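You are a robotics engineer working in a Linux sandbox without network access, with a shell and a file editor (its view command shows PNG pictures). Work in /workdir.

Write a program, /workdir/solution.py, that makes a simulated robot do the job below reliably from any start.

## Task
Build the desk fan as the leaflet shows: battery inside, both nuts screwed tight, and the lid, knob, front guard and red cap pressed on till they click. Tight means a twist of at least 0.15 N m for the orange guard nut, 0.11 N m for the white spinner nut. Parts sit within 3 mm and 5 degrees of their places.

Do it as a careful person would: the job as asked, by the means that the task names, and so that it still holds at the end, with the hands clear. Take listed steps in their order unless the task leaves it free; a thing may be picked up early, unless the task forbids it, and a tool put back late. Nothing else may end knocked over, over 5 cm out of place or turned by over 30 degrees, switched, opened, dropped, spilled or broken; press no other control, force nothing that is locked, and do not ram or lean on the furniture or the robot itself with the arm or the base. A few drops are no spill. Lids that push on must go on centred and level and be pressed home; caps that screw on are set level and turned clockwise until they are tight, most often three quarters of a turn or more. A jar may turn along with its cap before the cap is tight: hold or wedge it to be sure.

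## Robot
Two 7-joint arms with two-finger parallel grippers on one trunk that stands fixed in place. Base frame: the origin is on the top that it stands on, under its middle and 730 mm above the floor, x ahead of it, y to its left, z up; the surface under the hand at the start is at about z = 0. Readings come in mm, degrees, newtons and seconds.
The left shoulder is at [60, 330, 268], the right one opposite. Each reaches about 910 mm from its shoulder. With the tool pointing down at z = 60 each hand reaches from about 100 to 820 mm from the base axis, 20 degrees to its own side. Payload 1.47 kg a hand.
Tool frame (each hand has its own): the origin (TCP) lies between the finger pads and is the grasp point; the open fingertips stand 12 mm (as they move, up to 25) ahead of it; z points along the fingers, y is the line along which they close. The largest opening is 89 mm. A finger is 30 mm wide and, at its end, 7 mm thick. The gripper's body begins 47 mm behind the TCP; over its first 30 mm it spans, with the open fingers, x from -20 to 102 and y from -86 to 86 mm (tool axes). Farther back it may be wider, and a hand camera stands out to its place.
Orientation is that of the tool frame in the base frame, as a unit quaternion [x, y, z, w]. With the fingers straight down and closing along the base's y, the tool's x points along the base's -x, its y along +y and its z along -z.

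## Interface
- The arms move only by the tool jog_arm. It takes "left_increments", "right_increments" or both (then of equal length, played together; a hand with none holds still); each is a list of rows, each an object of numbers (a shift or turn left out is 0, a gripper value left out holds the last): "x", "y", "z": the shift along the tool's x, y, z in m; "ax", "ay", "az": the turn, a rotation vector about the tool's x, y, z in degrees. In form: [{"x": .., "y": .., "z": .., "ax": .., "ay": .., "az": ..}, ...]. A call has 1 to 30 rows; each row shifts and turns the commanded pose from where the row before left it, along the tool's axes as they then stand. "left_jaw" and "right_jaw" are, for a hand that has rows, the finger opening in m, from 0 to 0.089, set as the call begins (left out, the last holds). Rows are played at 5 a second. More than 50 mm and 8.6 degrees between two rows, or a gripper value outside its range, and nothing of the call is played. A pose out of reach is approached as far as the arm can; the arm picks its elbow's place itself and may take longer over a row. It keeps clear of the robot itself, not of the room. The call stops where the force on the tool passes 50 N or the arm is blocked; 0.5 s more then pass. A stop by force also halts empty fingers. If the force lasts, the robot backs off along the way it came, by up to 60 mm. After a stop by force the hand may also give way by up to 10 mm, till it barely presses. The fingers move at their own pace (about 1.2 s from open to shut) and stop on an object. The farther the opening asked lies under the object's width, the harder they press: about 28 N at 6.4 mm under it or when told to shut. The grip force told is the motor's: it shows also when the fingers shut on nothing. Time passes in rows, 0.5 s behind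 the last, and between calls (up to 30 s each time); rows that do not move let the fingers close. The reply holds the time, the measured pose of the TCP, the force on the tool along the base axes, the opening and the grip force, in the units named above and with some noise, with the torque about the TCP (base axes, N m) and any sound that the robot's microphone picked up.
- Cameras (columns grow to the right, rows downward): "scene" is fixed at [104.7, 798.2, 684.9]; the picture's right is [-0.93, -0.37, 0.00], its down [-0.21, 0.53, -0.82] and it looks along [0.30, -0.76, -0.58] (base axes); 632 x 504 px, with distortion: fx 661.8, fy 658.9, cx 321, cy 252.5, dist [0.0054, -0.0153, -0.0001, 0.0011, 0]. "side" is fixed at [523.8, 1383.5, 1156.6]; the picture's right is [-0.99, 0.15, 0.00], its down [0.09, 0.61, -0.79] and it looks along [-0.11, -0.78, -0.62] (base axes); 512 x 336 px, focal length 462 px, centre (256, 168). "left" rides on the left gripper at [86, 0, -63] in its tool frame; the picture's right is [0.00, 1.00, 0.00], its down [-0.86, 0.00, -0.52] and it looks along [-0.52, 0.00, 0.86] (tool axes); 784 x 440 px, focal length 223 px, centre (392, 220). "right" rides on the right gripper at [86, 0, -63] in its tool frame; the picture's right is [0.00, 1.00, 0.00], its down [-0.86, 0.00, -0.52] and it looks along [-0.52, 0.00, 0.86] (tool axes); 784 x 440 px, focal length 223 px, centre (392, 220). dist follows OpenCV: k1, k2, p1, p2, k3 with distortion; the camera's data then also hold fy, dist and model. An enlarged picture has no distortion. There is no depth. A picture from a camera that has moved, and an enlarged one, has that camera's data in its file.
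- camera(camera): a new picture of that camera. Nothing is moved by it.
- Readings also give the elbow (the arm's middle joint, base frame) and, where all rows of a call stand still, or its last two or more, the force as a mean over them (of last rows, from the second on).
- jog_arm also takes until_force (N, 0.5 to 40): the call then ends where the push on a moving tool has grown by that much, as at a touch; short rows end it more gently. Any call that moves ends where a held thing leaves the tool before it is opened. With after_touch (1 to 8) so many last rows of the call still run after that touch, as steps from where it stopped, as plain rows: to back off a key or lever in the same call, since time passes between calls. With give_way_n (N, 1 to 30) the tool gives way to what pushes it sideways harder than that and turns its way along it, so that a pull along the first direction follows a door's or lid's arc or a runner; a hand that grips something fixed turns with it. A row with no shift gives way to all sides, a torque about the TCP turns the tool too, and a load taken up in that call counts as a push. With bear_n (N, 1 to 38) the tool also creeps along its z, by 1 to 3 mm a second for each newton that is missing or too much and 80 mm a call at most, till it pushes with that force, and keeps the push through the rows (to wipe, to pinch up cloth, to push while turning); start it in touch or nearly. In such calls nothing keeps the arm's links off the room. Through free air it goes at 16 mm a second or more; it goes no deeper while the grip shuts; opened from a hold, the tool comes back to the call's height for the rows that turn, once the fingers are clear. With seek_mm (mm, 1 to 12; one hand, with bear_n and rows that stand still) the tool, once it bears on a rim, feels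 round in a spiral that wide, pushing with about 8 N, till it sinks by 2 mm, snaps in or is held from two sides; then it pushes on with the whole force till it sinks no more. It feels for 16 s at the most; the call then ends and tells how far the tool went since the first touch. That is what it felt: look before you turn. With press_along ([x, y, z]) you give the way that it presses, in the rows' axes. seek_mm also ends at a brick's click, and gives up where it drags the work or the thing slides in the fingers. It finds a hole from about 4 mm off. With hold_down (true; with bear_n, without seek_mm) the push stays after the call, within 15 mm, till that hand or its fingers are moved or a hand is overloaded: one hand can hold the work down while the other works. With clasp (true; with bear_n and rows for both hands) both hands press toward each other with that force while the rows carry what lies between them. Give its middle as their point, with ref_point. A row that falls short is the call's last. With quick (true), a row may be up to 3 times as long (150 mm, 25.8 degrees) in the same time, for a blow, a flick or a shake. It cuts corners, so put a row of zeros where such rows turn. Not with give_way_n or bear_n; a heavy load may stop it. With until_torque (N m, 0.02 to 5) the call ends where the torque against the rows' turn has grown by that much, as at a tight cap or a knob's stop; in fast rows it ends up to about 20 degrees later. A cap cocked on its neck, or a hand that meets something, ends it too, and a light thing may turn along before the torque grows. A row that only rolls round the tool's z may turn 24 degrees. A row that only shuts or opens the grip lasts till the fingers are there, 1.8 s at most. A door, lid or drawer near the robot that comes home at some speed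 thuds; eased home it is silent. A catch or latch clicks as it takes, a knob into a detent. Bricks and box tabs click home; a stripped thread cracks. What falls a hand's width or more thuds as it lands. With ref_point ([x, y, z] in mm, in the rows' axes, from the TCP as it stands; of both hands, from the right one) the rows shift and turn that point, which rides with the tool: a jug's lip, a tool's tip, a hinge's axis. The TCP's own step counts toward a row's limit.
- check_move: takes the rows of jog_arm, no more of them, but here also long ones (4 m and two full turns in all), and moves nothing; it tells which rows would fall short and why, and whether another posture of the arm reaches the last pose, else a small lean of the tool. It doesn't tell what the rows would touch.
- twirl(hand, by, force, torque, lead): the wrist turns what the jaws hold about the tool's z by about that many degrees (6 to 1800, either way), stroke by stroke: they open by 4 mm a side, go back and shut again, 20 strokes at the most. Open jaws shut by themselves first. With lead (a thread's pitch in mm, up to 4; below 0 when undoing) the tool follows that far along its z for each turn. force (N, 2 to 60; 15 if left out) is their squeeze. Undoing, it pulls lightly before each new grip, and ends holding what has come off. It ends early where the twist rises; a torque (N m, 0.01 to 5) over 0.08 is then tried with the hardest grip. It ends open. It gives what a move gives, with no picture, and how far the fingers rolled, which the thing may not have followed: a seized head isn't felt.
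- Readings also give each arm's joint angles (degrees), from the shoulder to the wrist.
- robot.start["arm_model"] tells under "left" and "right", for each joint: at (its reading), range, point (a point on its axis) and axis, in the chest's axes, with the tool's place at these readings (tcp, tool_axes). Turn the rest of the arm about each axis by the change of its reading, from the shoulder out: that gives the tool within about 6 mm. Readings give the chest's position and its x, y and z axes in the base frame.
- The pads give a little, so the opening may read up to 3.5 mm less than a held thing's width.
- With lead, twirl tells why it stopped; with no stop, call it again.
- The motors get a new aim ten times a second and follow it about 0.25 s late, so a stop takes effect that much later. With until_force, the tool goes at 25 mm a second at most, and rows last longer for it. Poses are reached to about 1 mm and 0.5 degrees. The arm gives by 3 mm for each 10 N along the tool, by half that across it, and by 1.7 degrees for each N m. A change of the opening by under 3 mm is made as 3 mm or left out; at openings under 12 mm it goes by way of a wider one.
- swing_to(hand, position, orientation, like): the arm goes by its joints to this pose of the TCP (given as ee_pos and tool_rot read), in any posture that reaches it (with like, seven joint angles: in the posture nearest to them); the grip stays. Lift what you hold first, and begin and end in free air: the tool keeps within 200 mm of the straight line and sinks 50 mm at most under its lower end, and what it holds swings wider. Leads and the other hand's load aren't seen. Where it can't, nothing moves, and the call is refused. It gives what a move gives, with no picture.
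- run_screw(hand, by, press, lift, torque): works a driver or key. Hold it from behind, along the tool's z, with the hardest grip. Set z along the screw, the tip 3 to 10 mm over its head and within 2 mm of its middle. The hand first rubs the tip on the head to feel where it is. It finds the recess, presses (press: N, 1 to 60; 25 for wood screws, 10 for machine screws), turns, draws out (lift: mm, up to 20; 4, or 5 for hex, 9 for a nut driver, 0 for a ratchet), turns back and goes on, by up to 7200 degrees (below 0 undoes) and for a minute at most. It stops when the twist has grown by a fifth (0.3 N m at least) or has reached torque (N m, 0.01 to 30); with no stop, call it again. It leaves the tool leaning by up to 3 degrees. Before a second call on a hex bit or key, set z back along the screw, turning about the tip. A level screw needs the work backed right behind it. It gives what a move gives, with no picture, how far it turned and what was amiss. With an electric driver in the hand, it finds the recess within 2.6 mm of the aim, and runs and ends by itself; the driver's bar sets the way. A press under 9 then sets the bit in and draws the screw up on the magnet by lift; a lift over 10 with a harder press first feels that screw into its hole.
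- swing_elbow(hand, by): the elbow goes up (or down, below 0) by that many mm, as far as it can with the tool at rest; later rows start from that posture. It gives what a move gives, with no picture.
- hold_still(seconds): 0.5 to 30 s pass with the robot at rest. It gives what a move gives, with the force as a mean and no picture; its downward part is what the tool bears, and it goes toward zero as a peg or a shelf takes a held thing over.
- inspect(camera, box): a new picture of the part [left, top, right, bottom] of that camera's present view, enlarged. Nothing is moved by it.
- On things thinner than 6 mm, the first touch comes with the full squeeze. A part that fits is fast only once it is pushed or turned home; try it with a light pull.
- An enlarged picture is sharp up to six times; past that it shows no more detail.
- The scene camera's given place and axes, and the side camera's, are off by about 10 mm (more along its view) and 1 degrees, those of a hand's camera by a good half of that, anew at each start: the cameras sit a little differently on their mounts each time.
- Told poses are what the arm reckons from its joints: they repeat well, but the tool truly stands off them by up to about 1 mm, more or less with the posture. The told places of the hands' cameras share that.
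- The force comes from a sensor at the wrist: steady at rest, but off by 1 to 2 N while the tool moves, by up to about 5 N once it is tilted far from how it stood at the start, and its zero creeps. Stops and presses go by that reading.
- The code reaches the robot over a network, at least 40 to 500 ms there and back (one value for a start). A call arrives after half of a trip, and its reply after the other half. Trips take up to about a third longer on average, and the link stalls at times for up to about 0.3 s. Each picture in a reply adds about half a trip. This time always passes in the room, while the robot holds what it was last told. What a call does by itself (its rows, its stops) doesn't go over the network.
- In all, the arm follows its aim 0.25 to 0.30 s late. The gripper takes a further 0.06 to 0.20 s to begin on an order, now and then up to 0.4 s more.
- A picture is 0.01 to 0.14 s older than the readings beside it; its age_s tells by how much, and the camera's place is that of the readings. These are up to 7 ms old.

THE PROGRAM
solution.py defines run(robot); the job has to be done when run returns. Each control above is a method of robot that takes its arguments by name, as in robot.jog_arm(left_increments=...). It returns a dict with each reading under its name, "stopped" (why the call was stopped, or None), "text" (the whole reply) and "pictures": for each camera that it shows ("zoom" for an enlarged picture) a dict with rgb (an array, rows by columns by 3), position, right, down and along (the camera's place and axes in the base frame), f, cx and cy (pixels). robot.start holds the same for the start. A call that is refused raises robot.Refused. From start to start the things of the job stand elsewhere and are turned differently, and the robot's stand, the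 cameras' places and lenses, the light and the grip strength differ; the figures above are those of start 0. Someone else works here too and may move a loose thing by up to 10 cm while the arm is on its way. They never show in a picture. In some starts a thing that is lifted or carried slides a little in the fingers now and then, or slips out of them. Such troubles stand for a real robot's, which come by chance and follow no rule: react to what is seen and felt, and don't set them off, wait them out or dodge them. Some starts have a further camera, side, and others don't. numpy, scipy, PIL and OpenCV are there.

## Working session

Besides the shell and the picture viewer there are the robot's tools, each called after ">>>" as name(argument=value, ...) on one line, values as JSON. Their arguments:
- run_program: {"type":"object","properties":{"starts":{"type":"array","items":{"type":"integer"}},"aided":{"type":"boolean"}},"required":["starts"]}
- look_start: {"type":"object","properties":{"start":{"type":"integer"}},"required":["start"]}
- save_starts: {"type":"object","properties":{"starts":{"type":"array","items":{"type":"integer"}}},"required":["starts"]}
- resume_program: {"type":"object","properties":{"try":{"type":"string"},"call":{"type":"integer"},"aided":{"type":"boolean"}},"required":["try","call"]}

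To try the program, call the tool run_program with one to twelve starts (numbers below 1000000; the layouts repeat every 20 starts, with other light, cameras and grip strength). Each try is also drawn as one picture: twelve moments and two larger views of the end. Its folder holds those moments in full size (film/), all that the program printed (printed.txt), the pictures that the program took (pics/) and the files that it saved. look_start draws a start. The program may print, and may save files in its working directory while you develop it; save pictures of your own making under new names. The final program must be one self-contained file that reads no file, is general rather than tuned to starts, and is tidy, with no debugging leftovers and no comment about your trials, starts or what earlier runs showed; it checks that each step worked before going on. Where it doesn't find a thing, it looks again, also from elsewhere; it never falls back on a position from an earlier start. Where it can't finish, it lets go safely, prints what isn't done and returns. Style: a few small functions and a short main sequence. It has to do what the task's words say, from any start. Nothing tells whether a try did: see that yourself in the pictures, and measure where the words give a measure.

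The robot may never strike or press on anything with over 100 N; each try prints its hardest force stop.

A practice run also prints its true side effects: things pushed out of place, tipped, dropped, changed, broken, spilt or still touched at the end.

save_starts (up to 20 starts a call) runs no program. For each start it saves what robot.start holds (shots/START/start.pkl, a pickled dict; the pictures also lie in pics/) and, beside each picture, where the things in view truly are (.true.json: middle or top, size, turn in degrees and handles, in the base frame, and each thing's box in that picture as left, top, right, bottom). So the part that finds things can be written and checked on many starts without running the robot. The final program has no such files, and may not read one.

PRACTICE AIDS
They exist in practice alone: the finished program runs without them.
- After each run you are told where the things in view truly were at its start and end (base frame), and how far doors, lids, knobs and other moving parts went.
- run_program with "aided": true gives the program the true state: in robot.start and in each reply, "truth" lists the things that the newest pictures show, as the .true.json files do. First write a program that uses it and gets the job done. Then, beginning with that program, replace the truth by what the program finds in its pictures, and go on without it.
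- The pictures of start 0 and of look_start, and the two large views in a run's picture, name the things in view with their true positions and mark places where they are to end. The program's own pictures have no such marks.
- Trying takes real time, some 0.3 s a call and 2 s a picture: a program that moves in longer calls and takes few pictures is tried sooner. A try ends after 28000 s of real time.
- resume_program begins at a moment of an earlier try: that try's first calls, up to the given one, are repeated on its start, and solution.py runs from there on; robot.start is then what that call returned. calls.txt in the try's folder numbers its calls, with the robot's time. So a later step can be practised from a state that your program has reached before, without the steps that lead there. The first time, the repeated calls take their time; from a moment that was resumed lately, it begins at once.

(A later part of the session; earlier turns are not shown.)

View /workdir/v/a.png

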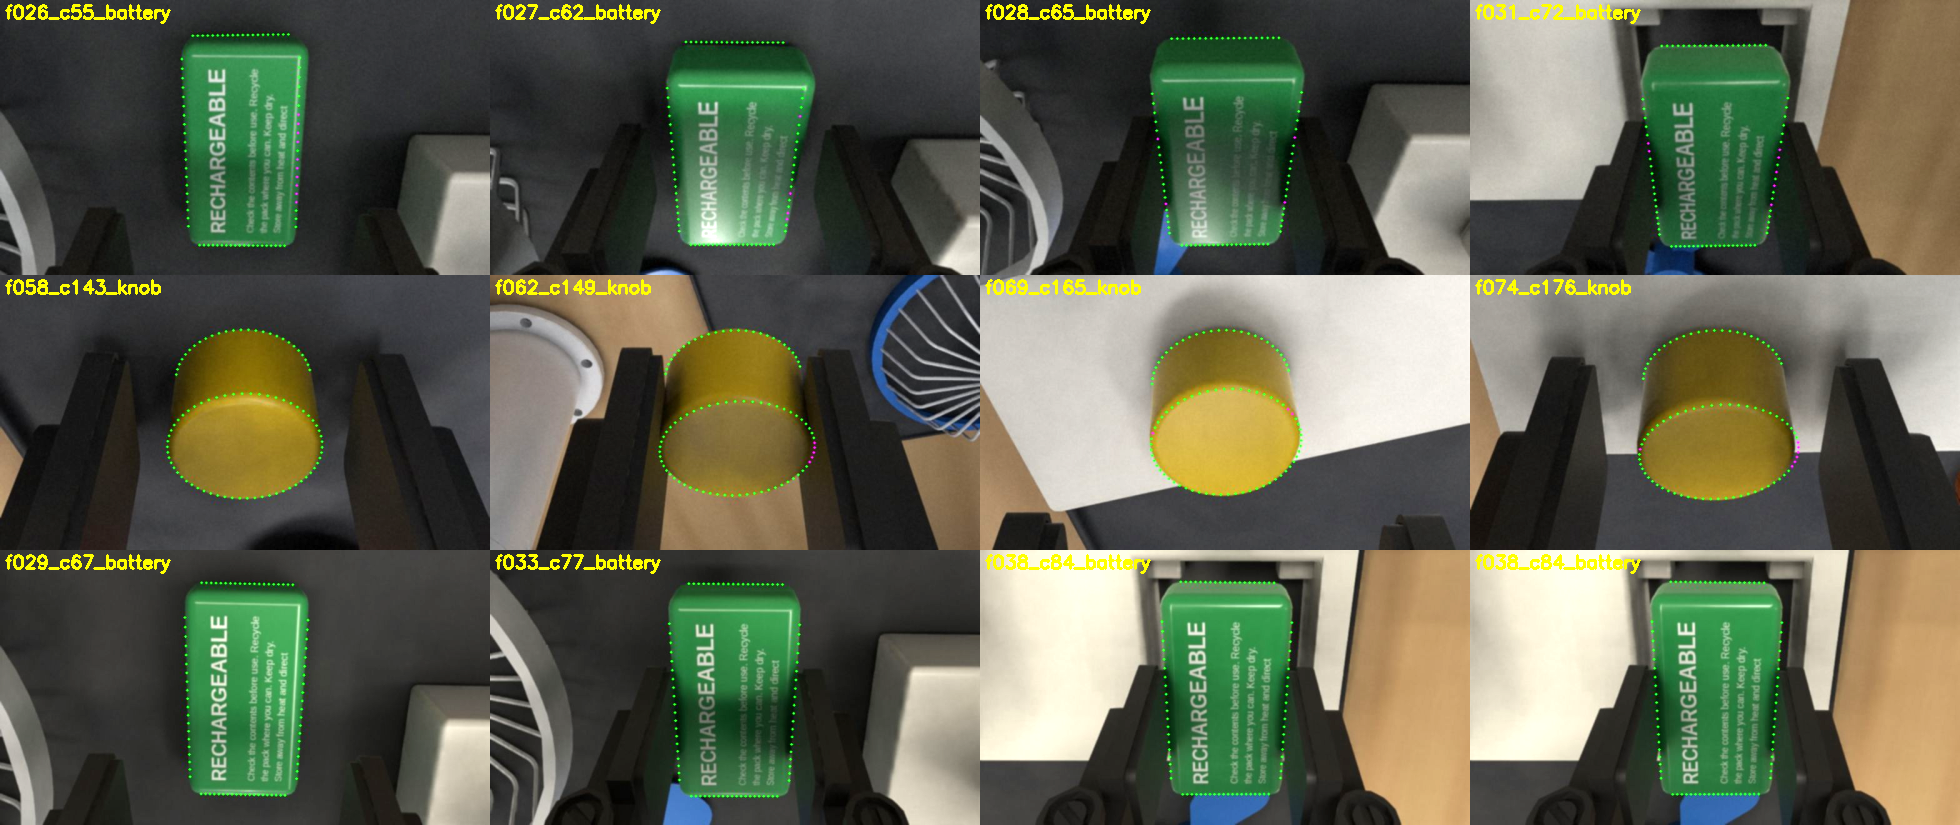

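```bash
cd /workdir && cat build.sh && wc -l src/* && cat src/a_geom.py src/b_parts.py
```

```text
#!/bin/bash
# build.sh main [nodebug | state.pkl]
cd /workdir/src
cat a_geom.py b_parts.py c_vision.py d_hand.py $1 > ../solution.py
if [ "$2" != nodebug ]; then cat z_debug.py >> ../solution.py; fi
if [ -f "/workdir/$2" ]; then echo "_STATE = '$(base64 -w0 /workdir/$2)'" >> ../solution.py; fi
python3 -m py_compile ../solution.py; wc -l ../solution.py
   79 src/a_geom.py
   53 src/b_parts.py
  118 src/c_vision.py
  148 src/d_hand.py
   50 src/e_exp.py
   15 src/e_exp2.py
  293 src/e_work.py
   17 src/f_try.py
   87 src/z_debug.py
  860 total
import cv2
import numpy as np
from scipy.optimize import least_squares
from scipy.spatial.transform import Rotation

TRAY_Z = 4.
inv = np.linalg.inv
norm = np.linalg.norm


# ---------------------------------------------------------------- geometry

def frame(xyz=(0, 0, 0), yaw=0., tilt=(0, 0)):
    T = np.eye(4)
    turn = Rotation.from_rotvec([*tilt, 0], degrees=True) * Rotation.from_euler('z', yaw, degrees=True)
    T[:3] = np.c_[turn.as_matrix(), xyz]
    return T


def apply(T, points):
    return np.asarray(points, float) @ T[:3, :3].T + T[:3, 3]


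def yaw_of(T):
    return np.degrees(np.arctan2(T[1, 0] - T[0, 1], T[0, 0] + T[1, 1]))


def tilt_of(T):
    return np.degrees(np.arccos(np.clip(T[2, 2], -1, 1)))


def upright(T):
    return frame(T[:3, 3], yaw_of(T))


def wrap(angle, period=360.):
    return (angle + period / 2) % period - period / 2


# An edge is a row of samples: place, tangent, and a normal that has to face the camera.

def outline(corners, z, seen, n):
    corners = np.asarray(corners, float)
    runs = np.roll(corners, -1, 0) - corners
    xy = (corners[:, None] + np.linspace(.1, .9, n)[:, None] * runs[:, None]).reshape(-1, 2)
    return edge(xy, np.repeat(runs / norm(runs, axis=1, keepdims=True), n, 0), z, seen)


def edge(xy, along, z, seen):
    zero = np.zeros(len(xy))
    out = np.c_[along[:, 1], -along[:, 0], zero]
    normal = {'near': out, 'foot': out - [0, 0, .15], 'far': -out, 'all': out * 0 + [0, 0, 1]}[seen]
    return np.stack([np.c_[xy, zero + z], np.c_[along, zero], normal], 1)


def ring(r, z, seen='all', at=(0, 0), n=60):
    a = np.arange(n) * 2 * np.pi / n
    return edge(at + r * np.c_[np.cos(a), np.sin(a)], np.c_[-np.sin(a), np.cos(a)], z, seen)


def rect(x, y, z, seen='all', at=(0, 0), n=20):
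    return outline(np.array([[-x, -y], [x, -y], [x, y], [-x, y]]) / 2 + at, z, seen, n)


def disc(r):
    return lambda x, y: np.hypot(x, y) < r


def band(inner, outer):
    return lambda x, y: abs(np.hypot(x, y) - (inner + outer) / 2) < (outer - inner) / 2


def slab(length, width, at=(0, 0)):
    return lambda x, y: (abs(x - at[0]) < length / 2) & (abs(y - at[1]) < width / 2)


def vanes(x, y):
    r, a = np.hypot(x, y), np.radians(wrap(np.degrees(np.arctan2(y, x)), 120))
    return (r < 14) | (r * abs(np.sin(a)) < np.interp(r * np.cos(a), [12, 45, 62, 71, 72], [7, 22, 20, 9, -1]))


# ---------------------------------------------------------------- the kit
# Lengths are in mm. Each part has its origin in the middle of its underside.

class Part:
    """How a part looks, how it is gripped, and how it goes on.

    shape and level: its plan and the height at which that is seen; period: the turn after which it looks the same, 0 if round.
    width, tips, offset: what the fingers span, how high their tips stand, and how far from its middle.
    seat: its place on the base; onto: what it is aimed at; entry and rest: how far over the seat it may first touch,
    and lies before it is pressed or screwed home; beyond: how far past the seat it is lowered, feeling for it.
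    """
    seat, offset, slack, rest, beyond, clicks, torque = np.eye(4), 0., 8., 0., 3., False, None

    def __init__(self, name, colour, shape, level, radius, height, edges, period=0, **fitting):
        self.name, self.colour, self.shape, self.level = name, colour, shape, level
        self.radius, self.height, self.period = radius, height, period
        self.edges = np.concatenate(edges)
        self.__dict__.update(fitting)


BAY, PIN, SHAFT = (-61.3, 21.9), (-61.3, -52.), (67.8, 0.)
BODY = [rect(214.8, 155.6, 32.5, 'far', n=40), rect(215, 155.9, 3, 'foot', n=40),
        ring(32.4, 103.8, 'far', SHAFT), ring(7, 127.5, 'all', SHAFT, 20)]

BASE = Part('base', 'pale', lambda x, y: slab(215, 156)(x, y) & ~slab(62, 68, BAY)(x, y), 33, 133, 162,
            BODY + [rect(66.7, 72.6, 32.8, 'near', BAY)], period=360)
SHUT_BASE = Part('base', 'pale', slab(215, 156), 33, 133, 162,
                 BODY + [rect(73.8, 79.8, 37.1, 'far', BAY), rect(73.8, 79.8, 34.9, 'near', BAY)], period=360)
BATTERY = Part('battery', 'green', slab(70, 37), 14, 40, 19,
               [rect(69.6, 36.2, 17.2, 'far'), rect(69.6, 36.2, 1.5, 'near')], period=180,
               width=37, tips=12, seat=frame((*BAY, 9.2), 90), onto=BASE, entry=25, rest=2.5, beyond=-2.5, slack=4)
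LID = Part('lid', 'pale', slab(80, 74), 8, 55, 19,
           [rect(79.8, 73.8, 7.7, 'far'), rect(79.8, 73.8, 5.5, 'near'), rect(32.5, 10.7, 18.4, n=8)], period=180,
           width=12, tips=9.5, seat=frame((*BAY, 29.4), 90), onto=BASE, entry=5, rest=3, clicks=True)
KNOB = Part('knob', 'yellow', disc(14), 12, 14, 17, [ring(13.45, 16.3), ring(13.45, 0, 'near')],
            width=27, tips=5, seat=frame((*PIN, 34.3)), onto=SHUT_BASE, entry=11, rest=2, clicks=True)
REAR_GUARD = Part('rear guard', 'pale', band(80, 87), 38, 87, 40,
                  [ring(86.2, 40, n=120), ring(82.2, 40, n=120), ring(32, 3), ring(14.3, 3)],
                  width=4, tips=31, offset=84, seat=frame((*SHAFT, 105.2)), onto=SHUT_BASE, entry=19)
GUARD_NUT = Part('guard nut', 'orange', band(14, 22), 12, 22, 14, [ring(22, 14), ring(14.2, 14), ring(22, 0, 'near')],
                 width=44, tips=4, seat=frame((*SHAFT, 108)), onto=REAR_GUARD, entry=16, rest=6, torque=.22)
BLADE = Part('blade', 'blue', vanes, 11, 72, 22, [ring(13.9, 22), ring(3.3, 22, n=24), ring(13.9, 0, 'near')], period=120,
             width=28, tips=15.5, seat=frame((*SHAFT, 128), -90), onto=REAR_GUARD, entry=34)
SPINNER = Part('spinner nut', 'pale', disc(12), 17, 13, 21, [ring(12.9, 16.8), ring(12.9, 0, 'near')],
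               width=26, tips=4, seat=frame((*SHAFT, 150)), onto=REAR_GUARD, entry=12, rest=6, torque=.16)
FRONT_GUARD = Part('front guard', 'blue', band(82, 90), 10, 90, 57,
                   [ring(22, 57), ring(8.45, 57, n=30), ring(90, 12, n=120), ring(82.4, 12, n=120)],
                   width=44, tips=47.5, seat=frame((*SHAFT, 138)), onto=REAR_GUARD, entry=8, rest=2, clicks=True)
CAP = Part('red cap', 'red', disc(19), 13, 19, 18, [ring(18.95, 15.6), ring(18.95, 7.1, 'near')],
           width=38, tips=9.5, seat=frame((*SHAFT, 188)), onto=FRONT_GUARD, entry=7, rest=2, clicks=True)
PARTS = [BATTERY, LID, KNOB, REAR_GUARD, GUARD_NUT, BLADE, SPINNER, FRONT_GUARD, CAP]
```

```bash
cd /workdir && cat src/c_vision.py src/d_hand.py
```

```text
# ---------------------------------------------------------------- seeing

HUES = {'red': (2, 11, .5), 'orange': (21, 7, .5), 'yellow': (47, 8, .6), 'green': (137, 30, .33), 'blue': (216, 14, .35)}


class View:
    """A picture together with the pose of the camera that took it."""

    def __init__(self, picture, camera):
        self.camera, self.f = camera, picture['f']
        self.centre = np.array([picture['cx'], picture['cy']]) - .5
        self.rgb = cv2.GaussianBlur(picture['rgb'].astype(np.float32), (0, 0), 1.)
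        self.size = np.array(self.rgb.shape[1::-1])
        self.hidden = np.zeros(self.rgb.shape[:2], np.uint8)

    def project(self, points, nudge=np.eye(4)):
        """Pixels of the points, and how many pixels a millimetre spans there."""
        q = apply(inv(self.camera @ nudge), points)
        scale = self.f / np.maximum(q[..., 2], 1)
        return q[..., :2] * scale[..., None] + self.centre, scale

    def hide(self, points):
        """Edges are not looked for where a thing with these corners stands."""
        cv2.fillConvexPoly(self.hidden, cv2.convexHull(np.clip(self.project(points)[0], -9999, 9999).astype(np.int32)), 1)

    def sample(self, uv):
        return cv2.remap(self.rgb, uv.astype(np.float32), None, cv2.INTER_LINEAR)


def colour_map(rgb, colour):
    """How well each pixel fits a colour, from 0 to 1; 'pale' is any grey brighter than the tray."""
    hue, saturation, value = cv2.split(cv2.cvtColor(rgb / 255, cv2.COLOR_RGB2HSV))
    if colour in HUES:
        middle, spread, least = HUES[colour]
        return ((abs(wrap(hue - middle)) < spread) & (saturation > least) & (value > .1)).astype(np.float32)
    grey = (saturation < .3) & (value > .06)
    tray = np.percentile(value[grey], 15) if grey.any() else 1
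    return (grey * np.clip((value / tray - 1.4) / .6, 0, 1)).astype(np.float32)


def spot(view, part, middle, half, z=TRAY_Z, count=3):
    """Rough poses of a part that stands at height z, found by its shape in a top view; the best first."""
    step, margin = (3., 30.) if part is BASE else (2., 12.)
    k = int((part.radius + margin) / step)
    xs, ys = (m + np.arange(-int(h / step) - k, int(h / step) + k + 1) * step for m, h in zip(middle, np.broadcast_to(half, 2)))
    x, y = np.meshgrid(xs, ys)
    seen = colour_map(view.sample(view.project(np.dstack([x, y, x * 0 + z + part.level]))[0]), part.colour)
    grid = np.dstack([*np.meshgrid(*[np.arange(-k, k + 1) * step] * 2), np.zeros((2 * k + 1,) * 2)])
    yaws, scores = np.arange(0, part.period or 1, 4), []
    for yaw in yaws:
        inside = part.shape(*apply(frame(yaw=-yaw), grid).transpose(2, 0, 1)[:2])
        away = cv2.distanceTransform((~inside).astype(np.uint8), cv2.DIST_L2, 3) * step
        around = (away > 2) & (away < margin)
        scores.append(cv2.filter2D(seen, -1, inside / inside.sum() - around / around.sum())[k:-k, k:-k])
    best, turn, x, y = np.max(scores, 0), np.argmax(scores, 0), x[k:-k, k:-k], y[k:-k, k:-k]
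    found = []
    while len(found) < count and best.max() > .35:
        i = np.unravel_index(best.argmax(), best.shape)
        found.append(frame([x[i], y[i], z], yaws[turn[i]]))
        best[np.hypot(x - x[i], y - y[i]) < part.radius] = 0
    return found


def trace(view, edges, pose, reach, nudge):
    """Search across each visible edge sample for the picture's edge: samples, pixels, normals, found."""
    points = apply(pose, edges[:, 0])
    uv, scale = view.project(points, nudge)
    facing = (((view.camera @ nudge)[:3, 3] - points) * (edges[:, 2] @ pose[:3, :3].T)).sum(1) > 0
    shown = facing & (abs(uv - view.size / 2) < view.size / 2 - 5).all(1)
    shown[shown] = view.hidden[tuple(uv[shown].astype(int).T[::-1])] == 0
    edges, uv = edges[shown], uv[shown]
    if len(edges) < 8:
        return edges[:0, 0], uv[:0], uv[:0], np.zeros(0, bool)
    along = view.project(apply(pose, edges[:, 0] + .1 * edges[:, 1]), nudge)[0] - uv
    along /= norm(along, axis=1, keepdims=True)
    across = along[:, ::-1] * [1, -1]
    span = np.clip(reach * np.median(scale[shown]), 2.5, 100)
    s = np.arange(-np.ceil(span) - 1, np.ceil(span) + 1.1, .5)
    profile = sum(view.sample((uv + k * along)[:, None] + s[:, None] * across[:, None]) for k in (-3, -1.5, 0, 1.5, 3)) / 5
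    slope, s = norm(profile[:, 2:] - profile[:, :-2], axis=2), s[2:-2]
    before, here, after = slope[:, :-2], slope[:, 1:-1], slope[:, 2:]
    merit = (here >= before) * (here >= after) * (here > 2.5) * np.sqrt(here) * np.exp(-(s / span) ** 2)
    at = np.arange(len(uv)), merit.argmax(1)
    offset = s[at[1]] + .25 * (before - after)[at] / np.minimum((before + after - 2 * here)[at], -1e-6)
    return edges[:, 0], uv + offset[:, None] * across, across, merit[at] > 0


def fit(views, edges, pose, slack, reach=3., camera_slack=(0,) * 6):
    """Adjust a pose, and if asked the camera's mount, till the edges lie on those in the pictures.

    The slacks tell how far x, y, z (mm) and the turns about them (degrees) may be off.
    Returns the pose, the share of the edges that matched, and the mount's correction.
    """
    slack = np.r_[slack, camera_slack].astype(float)
    free, change = slack > 0, np.zeros(12)

    def poses(x):
        change[free] = x
        return pose @ frame(change[:3], change[5], change[3:5]), frame(change[6:9], change[11], change[9:11])

    def misses(x):
        moved, nudge = poses(x)
        out = []
        for view, (points, target, across, found) in zip(views, traces):
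            uv, scale = view.project(apply(moved, points[found]), nudge)
            out.append(((uv - target[found]) * across[found]).sum(1) / scale)
        return np.concatenate(out)

    x = change[free]
    for span in np.geomspace(reach, .7, 3 + int(np.sqrt(3 * reach))):
        moved, nudge = poses(x)
        traces = [trace(view, edges, moved, span, nudge) for view in views]
        soft = max(span / 4, .2)
        x = least_squares(lambda x: np.r_[misses(x), x / slack[free] * soft], x, loss='cauchy', f_scale=soft, max_nfev=8).x
    matched = (abs(misses(x)) < .5).sum() / max(sum(len(t[0]) for t in traces), 30)
    return poses(x)[0], matched, poses(x)[1]


# ---------------------------------------------------------------- moving

FINGERS_DOWN = np.diag([-1., 1., -1., 1.])
SHOULDER = (60., 330.)
TRAVEL_Z = 270.
STILL = [{'z': 0.}]


class Setback(Exception):
    """A step went wrong; it may be tried again."""


def tool(xyz, yaw):
    """Fingers down; at yaw 0 they close along y and the camera is on the robot's side."""
    return frame(xyz, yaw) @ FINGERS_DOWN


def raised(pose, by):
    return frame((0, 0, by)) @ pose


def backed(pose, by):
    return pose @ frame((0, 0, -by))


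def fingertip(opening):
    """How far the fingertips stand ahead of the TCP: they swing on 55 mm links."""
    return np.sqrt(55 ** 2 - (opening / 2 - 9) ** 2) - 30


class Hand:
    def __init__(self, robot, side):
        self.robot, self.side, self.sign = robot, side, 1 if side == 'left' else -1
        self.clicks = 0
        self.read(robot.start)
        picture = robot.start['pictures'][side]
        self.lens = picture
        self.told_mount = inv(self.pose) @ self.camera_of(picture)
        self.mount = self.told_mount

    @staticmethod
    def camera_of(picture):
        return np.r_[np.c_[picture['right'], picture['down'], picture['along'], picture['position']], [[0, 0, 0, 1]]]

    def read(self, reply):
        self.pose = frame(reply[self.side + '_ee_pos'])
        self.pose[:3, :3] = Rotation.from_quat(reply[self.side + '_tool_rot']).as_matrix()
        self.width = reply[self.side + '_grip_width']
        self.force = np.array(reply[self.side + '_wrist_force'])
        self.joints = reply[self.side + '_joint angles']
        self.clicks += 'snap' in reply['text'].partition('heard:')[2]
        return reply

    @property
    def xyz(self):
        return self.pose[:3, 3].copy()

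    def heading(self, pose):
        return np.degrees(np.arctan2(pose[1, 3] - self.sign * SHOULDER[1], pose[0, 3] - SHOULDER[0]))

    def wrist(self, pose):
        """How far the wrist is turned from the middle of its range, which ends with the camera facing the shoulder."""
        return wrap(yaw_of(pose @ FINGERS_DOWN) - self.heading(pose) - 180)

    def jog(self, rows, jaw=None, **options):
        if jaw is not None:
            options[self.side + '_jaw'] = float(np.clip(jaw, 0, 89)) / 1000
        return self.read(self.robot.jog_arm(**{self.side + '_increments': rows}, **options))

    def move(self, goal, step=45., jaw=None, settle=2, **options):
        """Go straight to a pose, turning the way round that the wrist allows. True if a touch ended it."""
        joint = self.sign * self.joints[6]
        wrist = joint + wrap(self.wrist(self.pose) - joint)
        turn = self.wrist(goal) - wrist + self.heading(goal) - self.heading(self.pose)
        lean = Rotation.from_matrix((frame(yaw=-turn) @ goal @ inv(self.pose))[:3, :3]).as_rotvec(degrees=True)
        shift = goal[:3, 3] - self.xyz
        n = int(np.ceil(max(norm(shift) / step, (abs(turn) + norm(lean)) / 8.3, 1)))
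        share = np.cumsum(np.r_[0, .4, np.ones(n - 1), .4, .2]) / n
        start = Rotation.from_matrix(self.pose[:3, :3])
        path = [Rotation.from_euler('z', turn * s, degrees=True) * Rotation.from_rotvec(lean * s, degrees=True) * start for s in share]
        steps = [(*a.inv().apply(shift * s / 1000), *(a.inv() * b).as_rotvec(degrees=True))
                 for a, b, s in zip(path, path[1:], np.diff(share))]
        rows = [dict(zip(('x', 'y', 'z', 'ax', 'ay', 'az'), map(float, s))) for s in steps] + STILL * settle
        for first in range(0, len(rows), 30):
            reply = self.jog(rows[first:first + 30], jaw, **options)
            if reply['stopped'] and 'as much as was asked' in reply['stopped']:
                return True
            if reply['stopped']:
                raise Setback(reply['stopped'])
        if norm(goal[:3, 3] - self.xyz) > 15 and settle:
            raise Setback('the hand fell short of its goal')

    def align(self, goal, point=(0, 0, 0)):
        """The joints move in small jerks: try again till a point that rides with the tool stands right."""
        for _ in range(5):
            self.move(goal)
            if norm((apply(self.pose, point) - apply(goal, point))[:2]) < .35:
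                break

    def rise(self):
        if self.xyz[2] < TRAVEL_Z - 5:
            self.move(backed(self.pose, TRAVEL_Z - self.xyz[2]), settle=0)

    def travel(self, goal, jaw=None):
        """Go up, across and down."""
        self.rise()
        if goal[2, 3] < TRAVEL_Z - 5:
            self.move(backed(goal, TRAVEL_Z - goal[2, 3]), jaw=jaw, settle=0)
        self.move(goal, jaw=jaw)

    def lower(self, goal):
        return self.move(goal, step=4, until_force=4.5)

    def grip(self, opening):
        self.jog(STILL * 8, opening)

    def holds(self, part):
        return -3.5 < self.width - part.width < 2.5

    def press(self):
        """Push on in small steps till something clicks."""
        clicks, unloaded = self.clicks, self.force[2]
        for _ in range(15):
            stopped = self.jog([{'z': .0005}] * 3 + STILL * 2)['stopped']
            if stopped or self.clicks > clicks or self.force[2] - unloaded > 46:
                break

    def look(self, part=None, pose=None, margin=10.):
        """A picture of the hand's camera, enlarged round a part if one is given."""
        size = np.array(self.lens['rgb'].shape[1::-1])
        box = np.r_[0, 0, size]
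        if part:
            q = apply(inv(self.pose @ self.mount) @ pose, part.edges[:, 0])
            scale = self.lens['f'] / np.maximum(q[:, 2:], 1)
            uv = q[:, :2] * scale + [self.lens['cx'], self.lens['cy']]
            low, high = np.clip((uv - margin * scale).min(0), 0, size), np.clip((uv + margin * scale).max(0), 0, size)
            half = max(((high - low) / size).max(), 1 / 6) * size / 2
            middle = np.clip((low + high) / 2, half, size - half)
            box = np.r_[middle - half, middle + half]
        picture = self.robot.inspect(camera=self.side, box=[int(round(b)) for b in box])['pictures']['zoom']
        self.pose[:3, :3] = (self.camera_of(picture) @ inv(self.told_mount))[:3, :3]
        view = View(picture, self.pose @ self.mount)
        for side in (1, -1):
            view.hide(apply(self.pose, [(x, side * (self.width / 2 + y), z) for x in (-16, 16) for y in (-1, 13)
                                        for z in (-40, fingertip(self.width) + 1)]))
        return view
```

```bash
cd /workdir && cat src/e_work.py src/z_debug.py; cat dev.py t2.py lg.sh
```

```text
    def measure(self, part, guess, reach=3., least=.5):
        """A near part's pose; it keeps the guess's tilt unless another is plain to see."""
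        view, turn = self.look(part, guess), part.period and 6
        pose, matched, _ = fit([view], part.edges, guess, (6, 6, 6, 8, 8, turn), reach)
        if matched < least:
            raise Setback(f'the {part.name} is not where it was expected')
        change = inv(guess) @ pose
        if np.radians(tilt_of(change)) * part.radius < 1:
            pose = fit([view], part.edges, guess @ frame(change[:3, 3], yaw_of(change)), (6, 6, 6, 0, 0, turn), 1.5)[0]
        return pose

    def park(self):
        self.travel(tool((320, 420 * self.sign, 290), -90 * self.sign))


def clearance(pose, opening, points):
    """How far the points stay from a hand that comes to a pose along its z."""
    tips, half = fingertip(opening), opening / 2
    # Fingertips, fingers, links, body, the box on its back, and the camera: x from, x to, half width, z of the front.
    boxes = np.array([(-16, 16, half + 7, tips), (-16, 16, half + 14, tips - 8), (-14, 14, half + 25, -12),
                      (-8, 8, 58 + opening / 3, -30), (-38, 38, 52, -44), (-56, 0, 17, -76), (0, 110, 15, -60)])
    x, y, z = apply(inv(pose), points).T[:, :, None]
    outside = np.array([np.maximum(boxes[:, 0] - x, x - boxes[:, 1]), abs(y) - boxes[:, 2], 4 * (z - boxes[:, 3])])
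    return (norm(np.maximum(outside, 0), axis=0) + np.minimum(outside.max(0), 0)).min()


# ---------------------------------------------------------------- the work

FLAT = (10, 10, 0, 0, 0, 10)
LOOKOUTS = [(0, 0, 0), (0, 200, 0), (15, 200, 180), (15, 0, 180), (0, -120, 0), (15, -120, 180)]


class Unfinished(Exception):
    """The job cannot go on."""


def glimpse_base(view, middle, half):
    """The base as a camera sees it whose place is only roughly known."""
    fits = [fit([view], BASE.edges, guess, (5, 5, 15, 0, 0, 3), 8)
            for z in (-12, TRAY_Z, 20) for guess in spot(view, BASE, middle, half, z, count=1)]
    pose, matched, _ = max(fits, key=lambda found: found[1], default=(None, 0, None))
    return pose if matched > .4 else None


class Bench:
    """The two hands, and what is known of the fan and its parts."""

    def __init__(self, robot):
        self.hands = [Hand(robot, 'left'), Hand(robot, 'right')]
        self.hand, self.held = self.hands[1], None
        self.base, self.places, self.homes, self.fitted = frame((330, 0, TRAY_Z)), {}, {}, []

    def use(self, hand):
        if hand is not self.hand:
            self.hand.park()
        self.hand = hand

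    def lookouts(self):
        for x, y, yaw in LOOKOUTS:
            self.hand.travel(tool(self.base[:3, 3] + (x, y * self.hand.sign, 285), yaw))
            yield self.hand.look()

    def calibrate(self, base):
        """See the base from four sides, to learn how the camera truly sits on the hand."""
        hand, views, rough = self.hand, [], []
        for yaw, side in ((0, 1), (0, -1), (180, -1), (180, 1)):
            hand.move(tool((base[0, 3] + (15 if yaw else -15), base[1, 3] + 70 * side * hand.sign, TRAVEL_Z), yaw))
            views.append(hand.look(BASE, base, 35))
            rough.append(glimpse_base(views[-1], base[:2, 3], 45))
            if rough[-1] is None:
                return False
        base = frame([*np.mean(rough, 0)[:2, 3], TRAY_Z], yaw_of(np.mean(rough, 0)))
        shift = frame(np.mean([(base - seen)[:3, 3] @ view.camera[:3, :3] for view, seen in zip(views, rough)], 0))
        for view in views:
            view.camera = view.camera @ shift
        base, matched, nudge = fit(views, BASE.edges, base, (5, 5, 0, 0, 0, 2), 4, (5, 5, 5, 1, 1, 1))
        if matched > .6:
            self.base, hand.mount = base, hand.mount @ shift @ nudge
        return matched > .6

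    def survey(self):
        for hand in self.hands:
            self.use(hand)
            glimpses = (glimpse_base(view, (350, 0), (130, 400)) for view in self.lookouts())
            if not any(self.calibrate(base) for base in glimpses if base is not None):
                raise Unfinished('the base was not found')
        for part in PARTS:
            self.places[part] = self.homes[part] = self.find(part)

    def recognise(self, part, view, middle, half, z):
        for guess in spot(view, part, middle, half, z):
            pose, matched, _ = fit([self.hand.look(part, guess)], part.edges, guess, FLAT, 4)
            if matched > .6:
                return pose if part.period else frame(pose[:3, 3], yaw_of(self.base))

    def find(self, part):
        for view in self.lookouts():
            pose = self.recognise(part, view, self.base[:2, 3] + (0, 0), (180, 480), TRAY_Z)
            if pose is not None:
                return pose
        raise Unfinished(f'the {part.name} was not found')

    def sight(self, anchor):
        """Correct the fan's place by one of its parts."""
        guess = self.base @ anchor.seat
        pose, matched, _ = fit([self.hand.look(anchor, guess)], anchor.edges, guess, (4, 4, 0, 0, 0, anchor.period and 2), 3)
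        if matched < .3:
            pose = self.recognise(anchor, self.hand.look(), guess[:2, 3], 130, guess[2, 3])
        if pose is None:
            raise Setback(f'the {anchor.name} is not where it was expected')
        self.base = pose @ inv(anchor.seat)
        self.base[2, 3] = TRAY_Z

    def obstacles(self, but):
        things = {**self.places, **{part: self.base @ part.seat for part in [BASE] + self.fitted}}
        leaflet = apply(self.base, [(215, y, 100) for y in range(-500, 600, 10)])
        return np.concatenate([leaflet] + [apply(pose, part.edges[:, 0]) for part, pose in things.items() if part is not but])

    def merit(self, part, pose, obstacles):
        room, wrist = clearance(pose, part.width + 14, obstacles), abs(self.hand.wrist(pose))
        return min(room, 15) + min(room, 40) / 10 - max(wrist - 110, 0) / 2 - wrist / 100 - tilt_of(pose @ FINGERS_DOWN) / 3

    def best_grasp(self, part, leans=(0, -8, 8, -15, 15)):
        """The pose of the tool in the part's frame that leaves the most room, there and at the seat."""
        obstacles, grasps = self.obstacles(part), []
        for lean in leans:
            tips = max(part.tips, part.tips - 1.5 + 15 * np.sin(np.radians(abs(lean))))
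            for yaw in range(0, 360, 180 if part.period == 180 else 15):
                for side in {part.offset, -part.offset}:
                    grasps.append(backed(frame(yaw=yaw) @ tool((0, side, tips), 0) @ frame(tilt=(0, lean)), fingertip(part.width)))
        seats = [self.base @ part.seat @ frame(yaw=yaw) for yaw in range(0, 360, part.period or 360)]
        return max(grasps, key=lambda grasp: self.merit(part, self.places[part] @ grasp, obstacles)
                   + max(self.merit(part, seat @ grasp, obstacles) for seat in seats) / (2 if part.period else 10))

    def reach_for(self, part, grasp):
        """Bring the open fingers round a part, checking its place on the way."""
        hand = self.hand
        place = self.places[part] = hand.measure(part, self.places[part], 4)
        hand.align(backed(place @ grasp, part.height - part.tips + 8))
        if hand.lower(place @ grasp):
            raise Setback(f'the fingers met something beside the {part.name}')
        self.places[part] = hand.measure(part, place)
        if norm((self.places[part] - place)[:3, 3]) > 3:
            raise Setback(f'the {part.name} has moved')

    def pick(self, part):
        if self.hand.sign * (self.places[part] - self.base)[1, 3] < -100:
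            self.use(self.hands[self.hand is self.hands[0]])
        hand, grasp = self.hand, self.best_grasp(part)
        hand.travel(backed(self.places[part] @ grasp, 45), jaw=part.width + 14)
        self.reach_for(part, grasp)
        if self.places[part][2, 3] < TRAY_Z + 3:
            self.homes[part] = self.places[part]
        hand.grip(part.width - 7)
        if not hand.holds(part):
            raise Setback(f'the fingers did not close on the {part.name}')
        self.held = inv(hand.pose) @ self.places[part]
        hand.move(backed(hand.pose, 30), step=20)
        self.check_hold(part)

    def check_hold(self, part):
        if not self.hand.holds(part):
            raise Setback(f'the {part.name} slipped out of the fingers')
        self.held = inv(self.hand.pose) @ self.hand.measure(part, self.hand.pose @ self.held, 4)

    def set_on(self, part):
        """Lower the held part onto its seat, feeling for the way in if it lands on a rim."""
        hand, obstacles = self.hand, self.obstacles(part)
        seat = part.seat @ frame(yaw=max(range(0, 360, part.period or 15), key=lambda yaw:
                                         self.merit(part, self.base @ part.seat @ frame(yaw=yaw) @ inv(self.held), obstacles) - 3 * (yaw > 0)))
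        goal = lambda above=0.: raised(self.base @ seat @ inv(self.held), above)
        gap = lambda: hand.xyz[2] - goal()[2, 3]
        hand.travel(goal(TRAVEL_Z - goal()[2, 3]))
        self.check_hold(part)
        self.sight(part.onto)
        for _ in range(3):
            hand.move(goal(max(gap(), part.entry + 20)), settle=0)
            hand.move(goal(part.entry + 20))
            self.check_hold(part)
            self.sight(part.onto)
            hand.align(goal(part.entry + 4), self.held[:3, 3])
            hand.lower(goal(-part.beyond))
            self.check_hold(part)
            log('gap', gap())
            if gap() > part.rest + 2.5:
                hand.jog(STILL * 3, bear_n=10, seek_mm=4)
                self.check_hold(part)
                log('gap', gap())
            if gap() < part.rest + 2.5:
                if gap() < -part.beyond:
                    hand.move(raised(hand.pose, -part.beyond - gap()))
                return
        raise Setback(f'the {part.name} did not go onto its seat')

    def let_go(self, part):
        hand = self.hand
        if self.held is not None:
            self.places[part], self.held = hand.pose @ self.held, None
        hand.grip(max(hand.width, part.width + part.slack))
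        if hand.xyz[2] < TRAVEL_Z - 25:
            hand.move(backed(hand.pose, 25), step=10, settle=0)
            hand.move(backed(hand.pose, 20), jaw=part.width + 14)

    def check_seat(self, part, above):
        pose = self.places[part] = self.hand.measure(part, upright(self.places[part]), 4)
        error = (pose - self.base @ part.seat)[:3, 3]
        log('seat', error, tilt_of(pose))
        if error[2] > above + 2.5 or tilt_of(pose) > 5 or norm(error[:2]) > 10:
            raise Setback(f'the {part.name} does not sit right')

    def press(self, part):
        """Press on the part's top with shut fingers."""
        hand = self.hand
        top = tool(apply(self.places[part], (0, 0, part.height + fingertip(0))), yaw_of(hand.pose @ FINGERS_DOWN))
        hand.grip(0)
        hand.align(raised(top, 8))
        hand.lower(raised(top, -6))
        hand.press()
        hand.move(raised(top, 30), jaw=part.width + 14)

    def tighten(self, part):
        hand = self.hand
        grasp = self.best_grasp(part, leans=[0])
        hand.move(raised(self.places[part] @ grasp, 45))
        self.reach_for(part, grasp)
        for _ in range(3):
            stopped = hand.read(hand.robot.twirl(hand=hand.side, by=1080, lead=1., torque=part.torque))['stopped']
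            if stopped:
                break
        self.places[part] = raised(self.places[part], hand.xyz[2] - (self.places[part] @ grasp)[2, 3])
        hand.move(raised(hand.pose, 45))
        return 'the torque asked for' in (stopped or '')

    def install(self, part):
        self.pick(part)
        clicks = self.hand.clicks
        self.set_on(part)
        self.let_go(part)
        if self.hand.clicks == clicks:
            self.check_seat(part, part.rest)
        if part.clicks and self.hand.clicks == clicks:
            self.press(part)
            if self.hand.clicks == clicks:
                raise Setback(f'the {part.name} did not click')
        if part.torque and not self.tighten(part):
            raise Unfinished(f'the {part.name} did not come tight')
        if part.clicks or part.torque:
            try:
                self.check_seat(part, 0)
            except Setback as why:
                log('FINAL CHECK', why)
        self.fitted.append(part)

    def get_clear(self, part):
        """Put back what the hand still holds, and raise the hand."""
        hand = self.hand
        if self.held is not None and hand.holds(part):
            home = self.homes[part] @ inv(self.held)
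            hand.travel(raised(home, 25))
            hand.lower(raised(home, -4))
        self.let_go(part)

    def build(self, part):
        for _ in range(5):
            try:
                return self.install(part)
            except Setback as why:
                log('SETBACK', why)
                self.get_clear(part)
                checkpoint(self)
                try:
                    self.places[part] = self.hand.measure(part, self.places[part], 4, .6)
                except Setback:
                    self.places[part] = self.find(part)
        raise Unfinished(f'the {part.name} could not be fitted')


def run(robot):
    bench = resume(robot)
    try:
        if not bench:
            bench = Bench(robot)
            bench.survey()
            checkpoint(bench)
        for part in PARTS:
            if part not in bench.fitted:
                log('=====', part.name)
                bench.build(part)
                checkpoint(bench)
    except (Unfinished, Setback) as why:
        print(f'Not done: {", ".join(part.name for part in PARTS if part not in bench.fitted)}, because {why}.')
    bench.hand.park()


# ================================================================ DEBUG (not in the final build)
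import pickle, time as _time
np.set_printoptions(precision=2, suppress=True, linewidth=220)
_LOG = open('log.txt', 'w')
_N = {'call': 0, 'pic': 0, 'clock': 0}
def log(*a):
    print(f"[{_N['call']:3d} {_N['clock']:5.0f}s]", *a, file=_LOG, flush=True)
def ps(T):
    r = Rotation.from_matrix((T @ inv(frame(yaw=yaw_of(T))))[:3, :3]).as_rotvec(degrees=True)
    return f"{T[:3, 3]} yaw {yaw_of(T):.1f} tilt {r[:2]}"
class _Robot:
    def __init__(s, r): s._r = r; s.start = r.start; s.Refused = r.Refused
    def __getattr__(s, name):
        f = getattr(s._r, name)
        def call(**k):
            _N['call'] += 1
            try: rep = f(**k)
            except s._r.Refused as e:
                log('REFUSED', name, e); raise
            if 'clock' in rep:
                _N['clock'] = rep['clock']
                side = k.get('hand') or ('left' if 'left_increments' in k else 'right')
                std = ('clock', 'left_', 'right_', 'chest', 'left joints', 'right joints')
                extra = [l for l in rep['text'].split('\n') if not l.startswith(std) and l != rep['stopped']]
                opts = {a: (round(b, 4) if isinstance(b, float) else b) for a, b in k.items() if 'increments' not in a}
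                T = np.eye(4); T[:3, :3] = Rotation.from_quat(rep[side + '_tool_rot']).as_matrix()
                log(name[:5], side[0], opts or '', '->', rep[side + '_ee_pos'], f"y{yaw_of(T @ FINGERS_DOWN):.1f} t{tilt_of(T @ FINGERS_DOWN):.1f} j7 {rep[side + '_joint angles'][6]:.0f}", 'w', rep[side + '_grip_width'], rep[side + '_grip_force'],
                    'F', rep[side + '_wrist_force'], 'M', rep[side + '_torque'], (rep['stopped'] or '').replace('the force on the tool changed by as much as was asked', 'TOUCH').split('; the commanded')[0], extra or '')
                if 'heard' in rep['text']: log('   keys', [k for k in rep if not k.startswith(std)], rep.get('heard'))
            if rep.get('truth'): _N['truth'] = rep['truth']
            return rep
        return call
_fit = fit
def fit(views, edges, pose, *a, **k):
    out = _fit(views, edges, pose, *a, **k)
    name = next((p.name for p in [BASE] + PARTS if p.edges is edges), 'x')
    for v in views:
        im = np.ascontiguousarray(v.rgb[:, :, ::-1].astype(np.uint8))
        pts, target, across, found = trace(v, edges, out[0], .7, out[2])
        if len(pts):
            uv, sc = v.project(apply(out[0], pts), out[2])
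            ok = found & (abs(((uv - target) * across).sum(1) / sc) < .5)
            for (u, w), o in zip(uv, ok): cv2.circle(im, (int(u * 8), int(w * 8)), 12, (0, 255, 0) if o else (255, 0, 255), -1, cv2.LINE_AA, 3)
        _N['pic'] += 1
        cv2.imwrite(f"f{_N['pic']:03d}_c{_N['call']}_{name.replace(' ', '')}.jpg", im, [cv2.IMWRITE_JPEG_QUALITY, 80])
    key = {'red cap': 'red centre', 'base': 'fan base', 'battery': 'battery pack', 'lid': 'battery lid'}.get(name, name)
    tr = [(t['centre'], t['yaw'], t['tilt']) for t in _N.get('truth', []) if key in t['name']]
    log(f"   fit f{_N['pic']:03d}", name, ps(out[0]), f'q {out[1]:.2f}', 'moved', out[0][:3, 3] - pose[:3, 3], *(['T', *tr[0]] if tr else []))
    return out
_look = Hand.look
_CAMS = {}
def _look2(self, *a, **k):
    v = _look(self, *a, **k)
    _CAMS[_N['call']] = (self.side, v.camera, self.pose.copy(), self.width)
    pickle.dump(_CAMS, open('cams.pkl', 'wb'))
    return v
Hand.look = _look2
_run = run
def run(robot):
    t = _time.time()
    try: _run(_Robot(robot))
    finally: log('END real', round(_time.time() - t))

def checkpoint(b):
    st = dict(base=b.base, places={p.name: v for p, v in b.places.items()}, homes={p.name: v for p, v in b.homes.items()}, fitted=[p.name for p in b.fitted],
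              active=b.hands.index(b.hand), held=b.held,
              hands=[(h.told_mount, h.mount, {k: (v if k != 'rgb' else v.shape) for k, v in h.lens.items() if k in ('rgb', 'f', 'cx', 'cy')}) for h in b.hands], call=_N['call'])
    pickle.dump(st, open(f"state_{_N['call']}.pkl", 'wb'))
    log('CHECKPOINT', _N['call'])
_STATE = None
def resume(robot):
    if not _STATE: return None
    import base64
    st = pickle.loads(base64.b64decode(_STATE))
    _N['call'] = st['call']
    b = Bench.__new__(Bench); b.hands = []
    rep = robot._r.hold_still(seconds=.5); _N['call'] += 1
    for side, (told, mount, lens) in zip(('left', 'right'), st['hands']):
        h = Hand.__new__(Hand); h.robot, h.side, h.sign, h.clicks = robot, side, 1 if side == 'left' else -1, 0
        h.read(rep); h.told_mount, h.mount, h.lens = told, mount, dict(lens, rgb=np.zeros(lens['rgb'], np.uint8)); b.hands.append(h)
    b.base, b.hand, b.held = st['base'], b.hands[st['active']], st.get('held')
    b.places = {p: st['places'][p.name] for p in PARTS}
    b.homes = {p: st.get('homes', st['places'])[p.name] for p in PARTS}
    b.fitted = [p for p in PARTS if p.name in st.get('fitted', [])]
    return b
import glob,json,pickle,sys,os
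import numpy as np,cv2
src=''.join(open('/workdir/src/'+f).read() for f in ('a_geom.py','b_parts.py','c_vision.py','d_hand.py'))
exec(src)
np.set_printoptions(precision=2, suppress=True, linewidth=200)
def rundir(r): return sorted(glob.glob(f'/workdir/runs/{r}*'))[0]
def load(r):
    """views by call number"""
    d=rundir(r); cams=pickle.load(open(d+'/cams.pkl','rb')); fs=sorted(glob.glob(d+'/pics/*_zoom.png'))
    fs=fs[len(fs)-len(cams):]
    out={}
    for (c,(side,cam,pose,w)),f in zip(sorted(cams.items()),fs):
        j=json.load(open(f[:-4]+'.json'))
        pic=dict(rgb=cv2.imread(f)[:,:,::-1],f=j['f'],cx=j['cx'],cy=j['cy'])
        v=View(pic,cam); v.side,v.tool,v.width,v.file,v.pic=side,pose,w,f,pic
        out[c]=v
    return out
def ps(T):
    r = Rotation.from_matrix((T @ inv(frame(yaw=yaw_of(T))))[:3, :3]).as_rotvec(degrees=True)
    return f"{T[:3, 3]} yaw {yaw_of(T):.1f} tilt {r[:2]}"
def recal(V):
    """give the early views the calibrated mount"""
    last={v.side:inv(v.tool)@v.camera for v in V.values()}
    for v in V.values(): v.camera=v.tool@last[v.side]
    return V
def masked(v):
    import copy
    v=copy.copy(v); v.hidden=v.hidden*0
    for side in (1,-1):
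        v.hide(apply(v.tool,[(x, side * (v.width / 2 + y), z) for x in (-16, 16) for y in (-1, 13) for z in (-40, fingertip(v.width) + 1)]))
    return v
exec(open('dev.py').read())
import re
def fits(r,name):
    out=[]
    for l in open(rundir(r)+'/log.txt'):
        m=re.match(r'\[ *(\d+) +\d+s\] +fit f(\d+) '+name+r' \[(.*?)\] yaw (\S+) tilt \[(.*?)\] q (\S+) moved \[(.*?)\](?: T \[(.*?)\] (\S+))?',l)
        if m: out.append(dict(call=int(m[1]),f=int(m[2]),pose=frame(np.array(m[3].split(),float),float(m[4]),np.array(m[5].split(),float)),q=float(m[6]),moved=np.array(m[7].split(),float),T=m[8] and np.array(m[8].split(','),float),Ty=m[9] and float(m[9])))
    return out
if __name__=='__main__':
  for r in ('020_start1','020_start3'):
    for f in fits(r,'base'):
        if f['call']>20: print(r,f['call'],f['f'],ps(f['pose'])[:36],f['q'],f['T'],f['Ty'])
#!/bin/bash
# lg.sh run [from-call] : the log without plain moves
d=$(ls -d /workdir/runs/$1* | head -1)
grep -v "jog_a .  -> .*F \[.\{0,22\}\] M \[[^]]*\]  $" $d/log.txt | awk -v n=${2:-0} -v m=${3:-9999} '{c=substr($0,2,3)+0; if (c>=n && c<=m) print}' | sed -e "s/jog_a //; s/left_jaw/jaw/; s/right_jaw/jaw/; s/stopped in row/row/; s/ (left hand)//; s/ (right hand)//; s/'//g; s/  */ /g" | cut -c1-${4:-330}
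```

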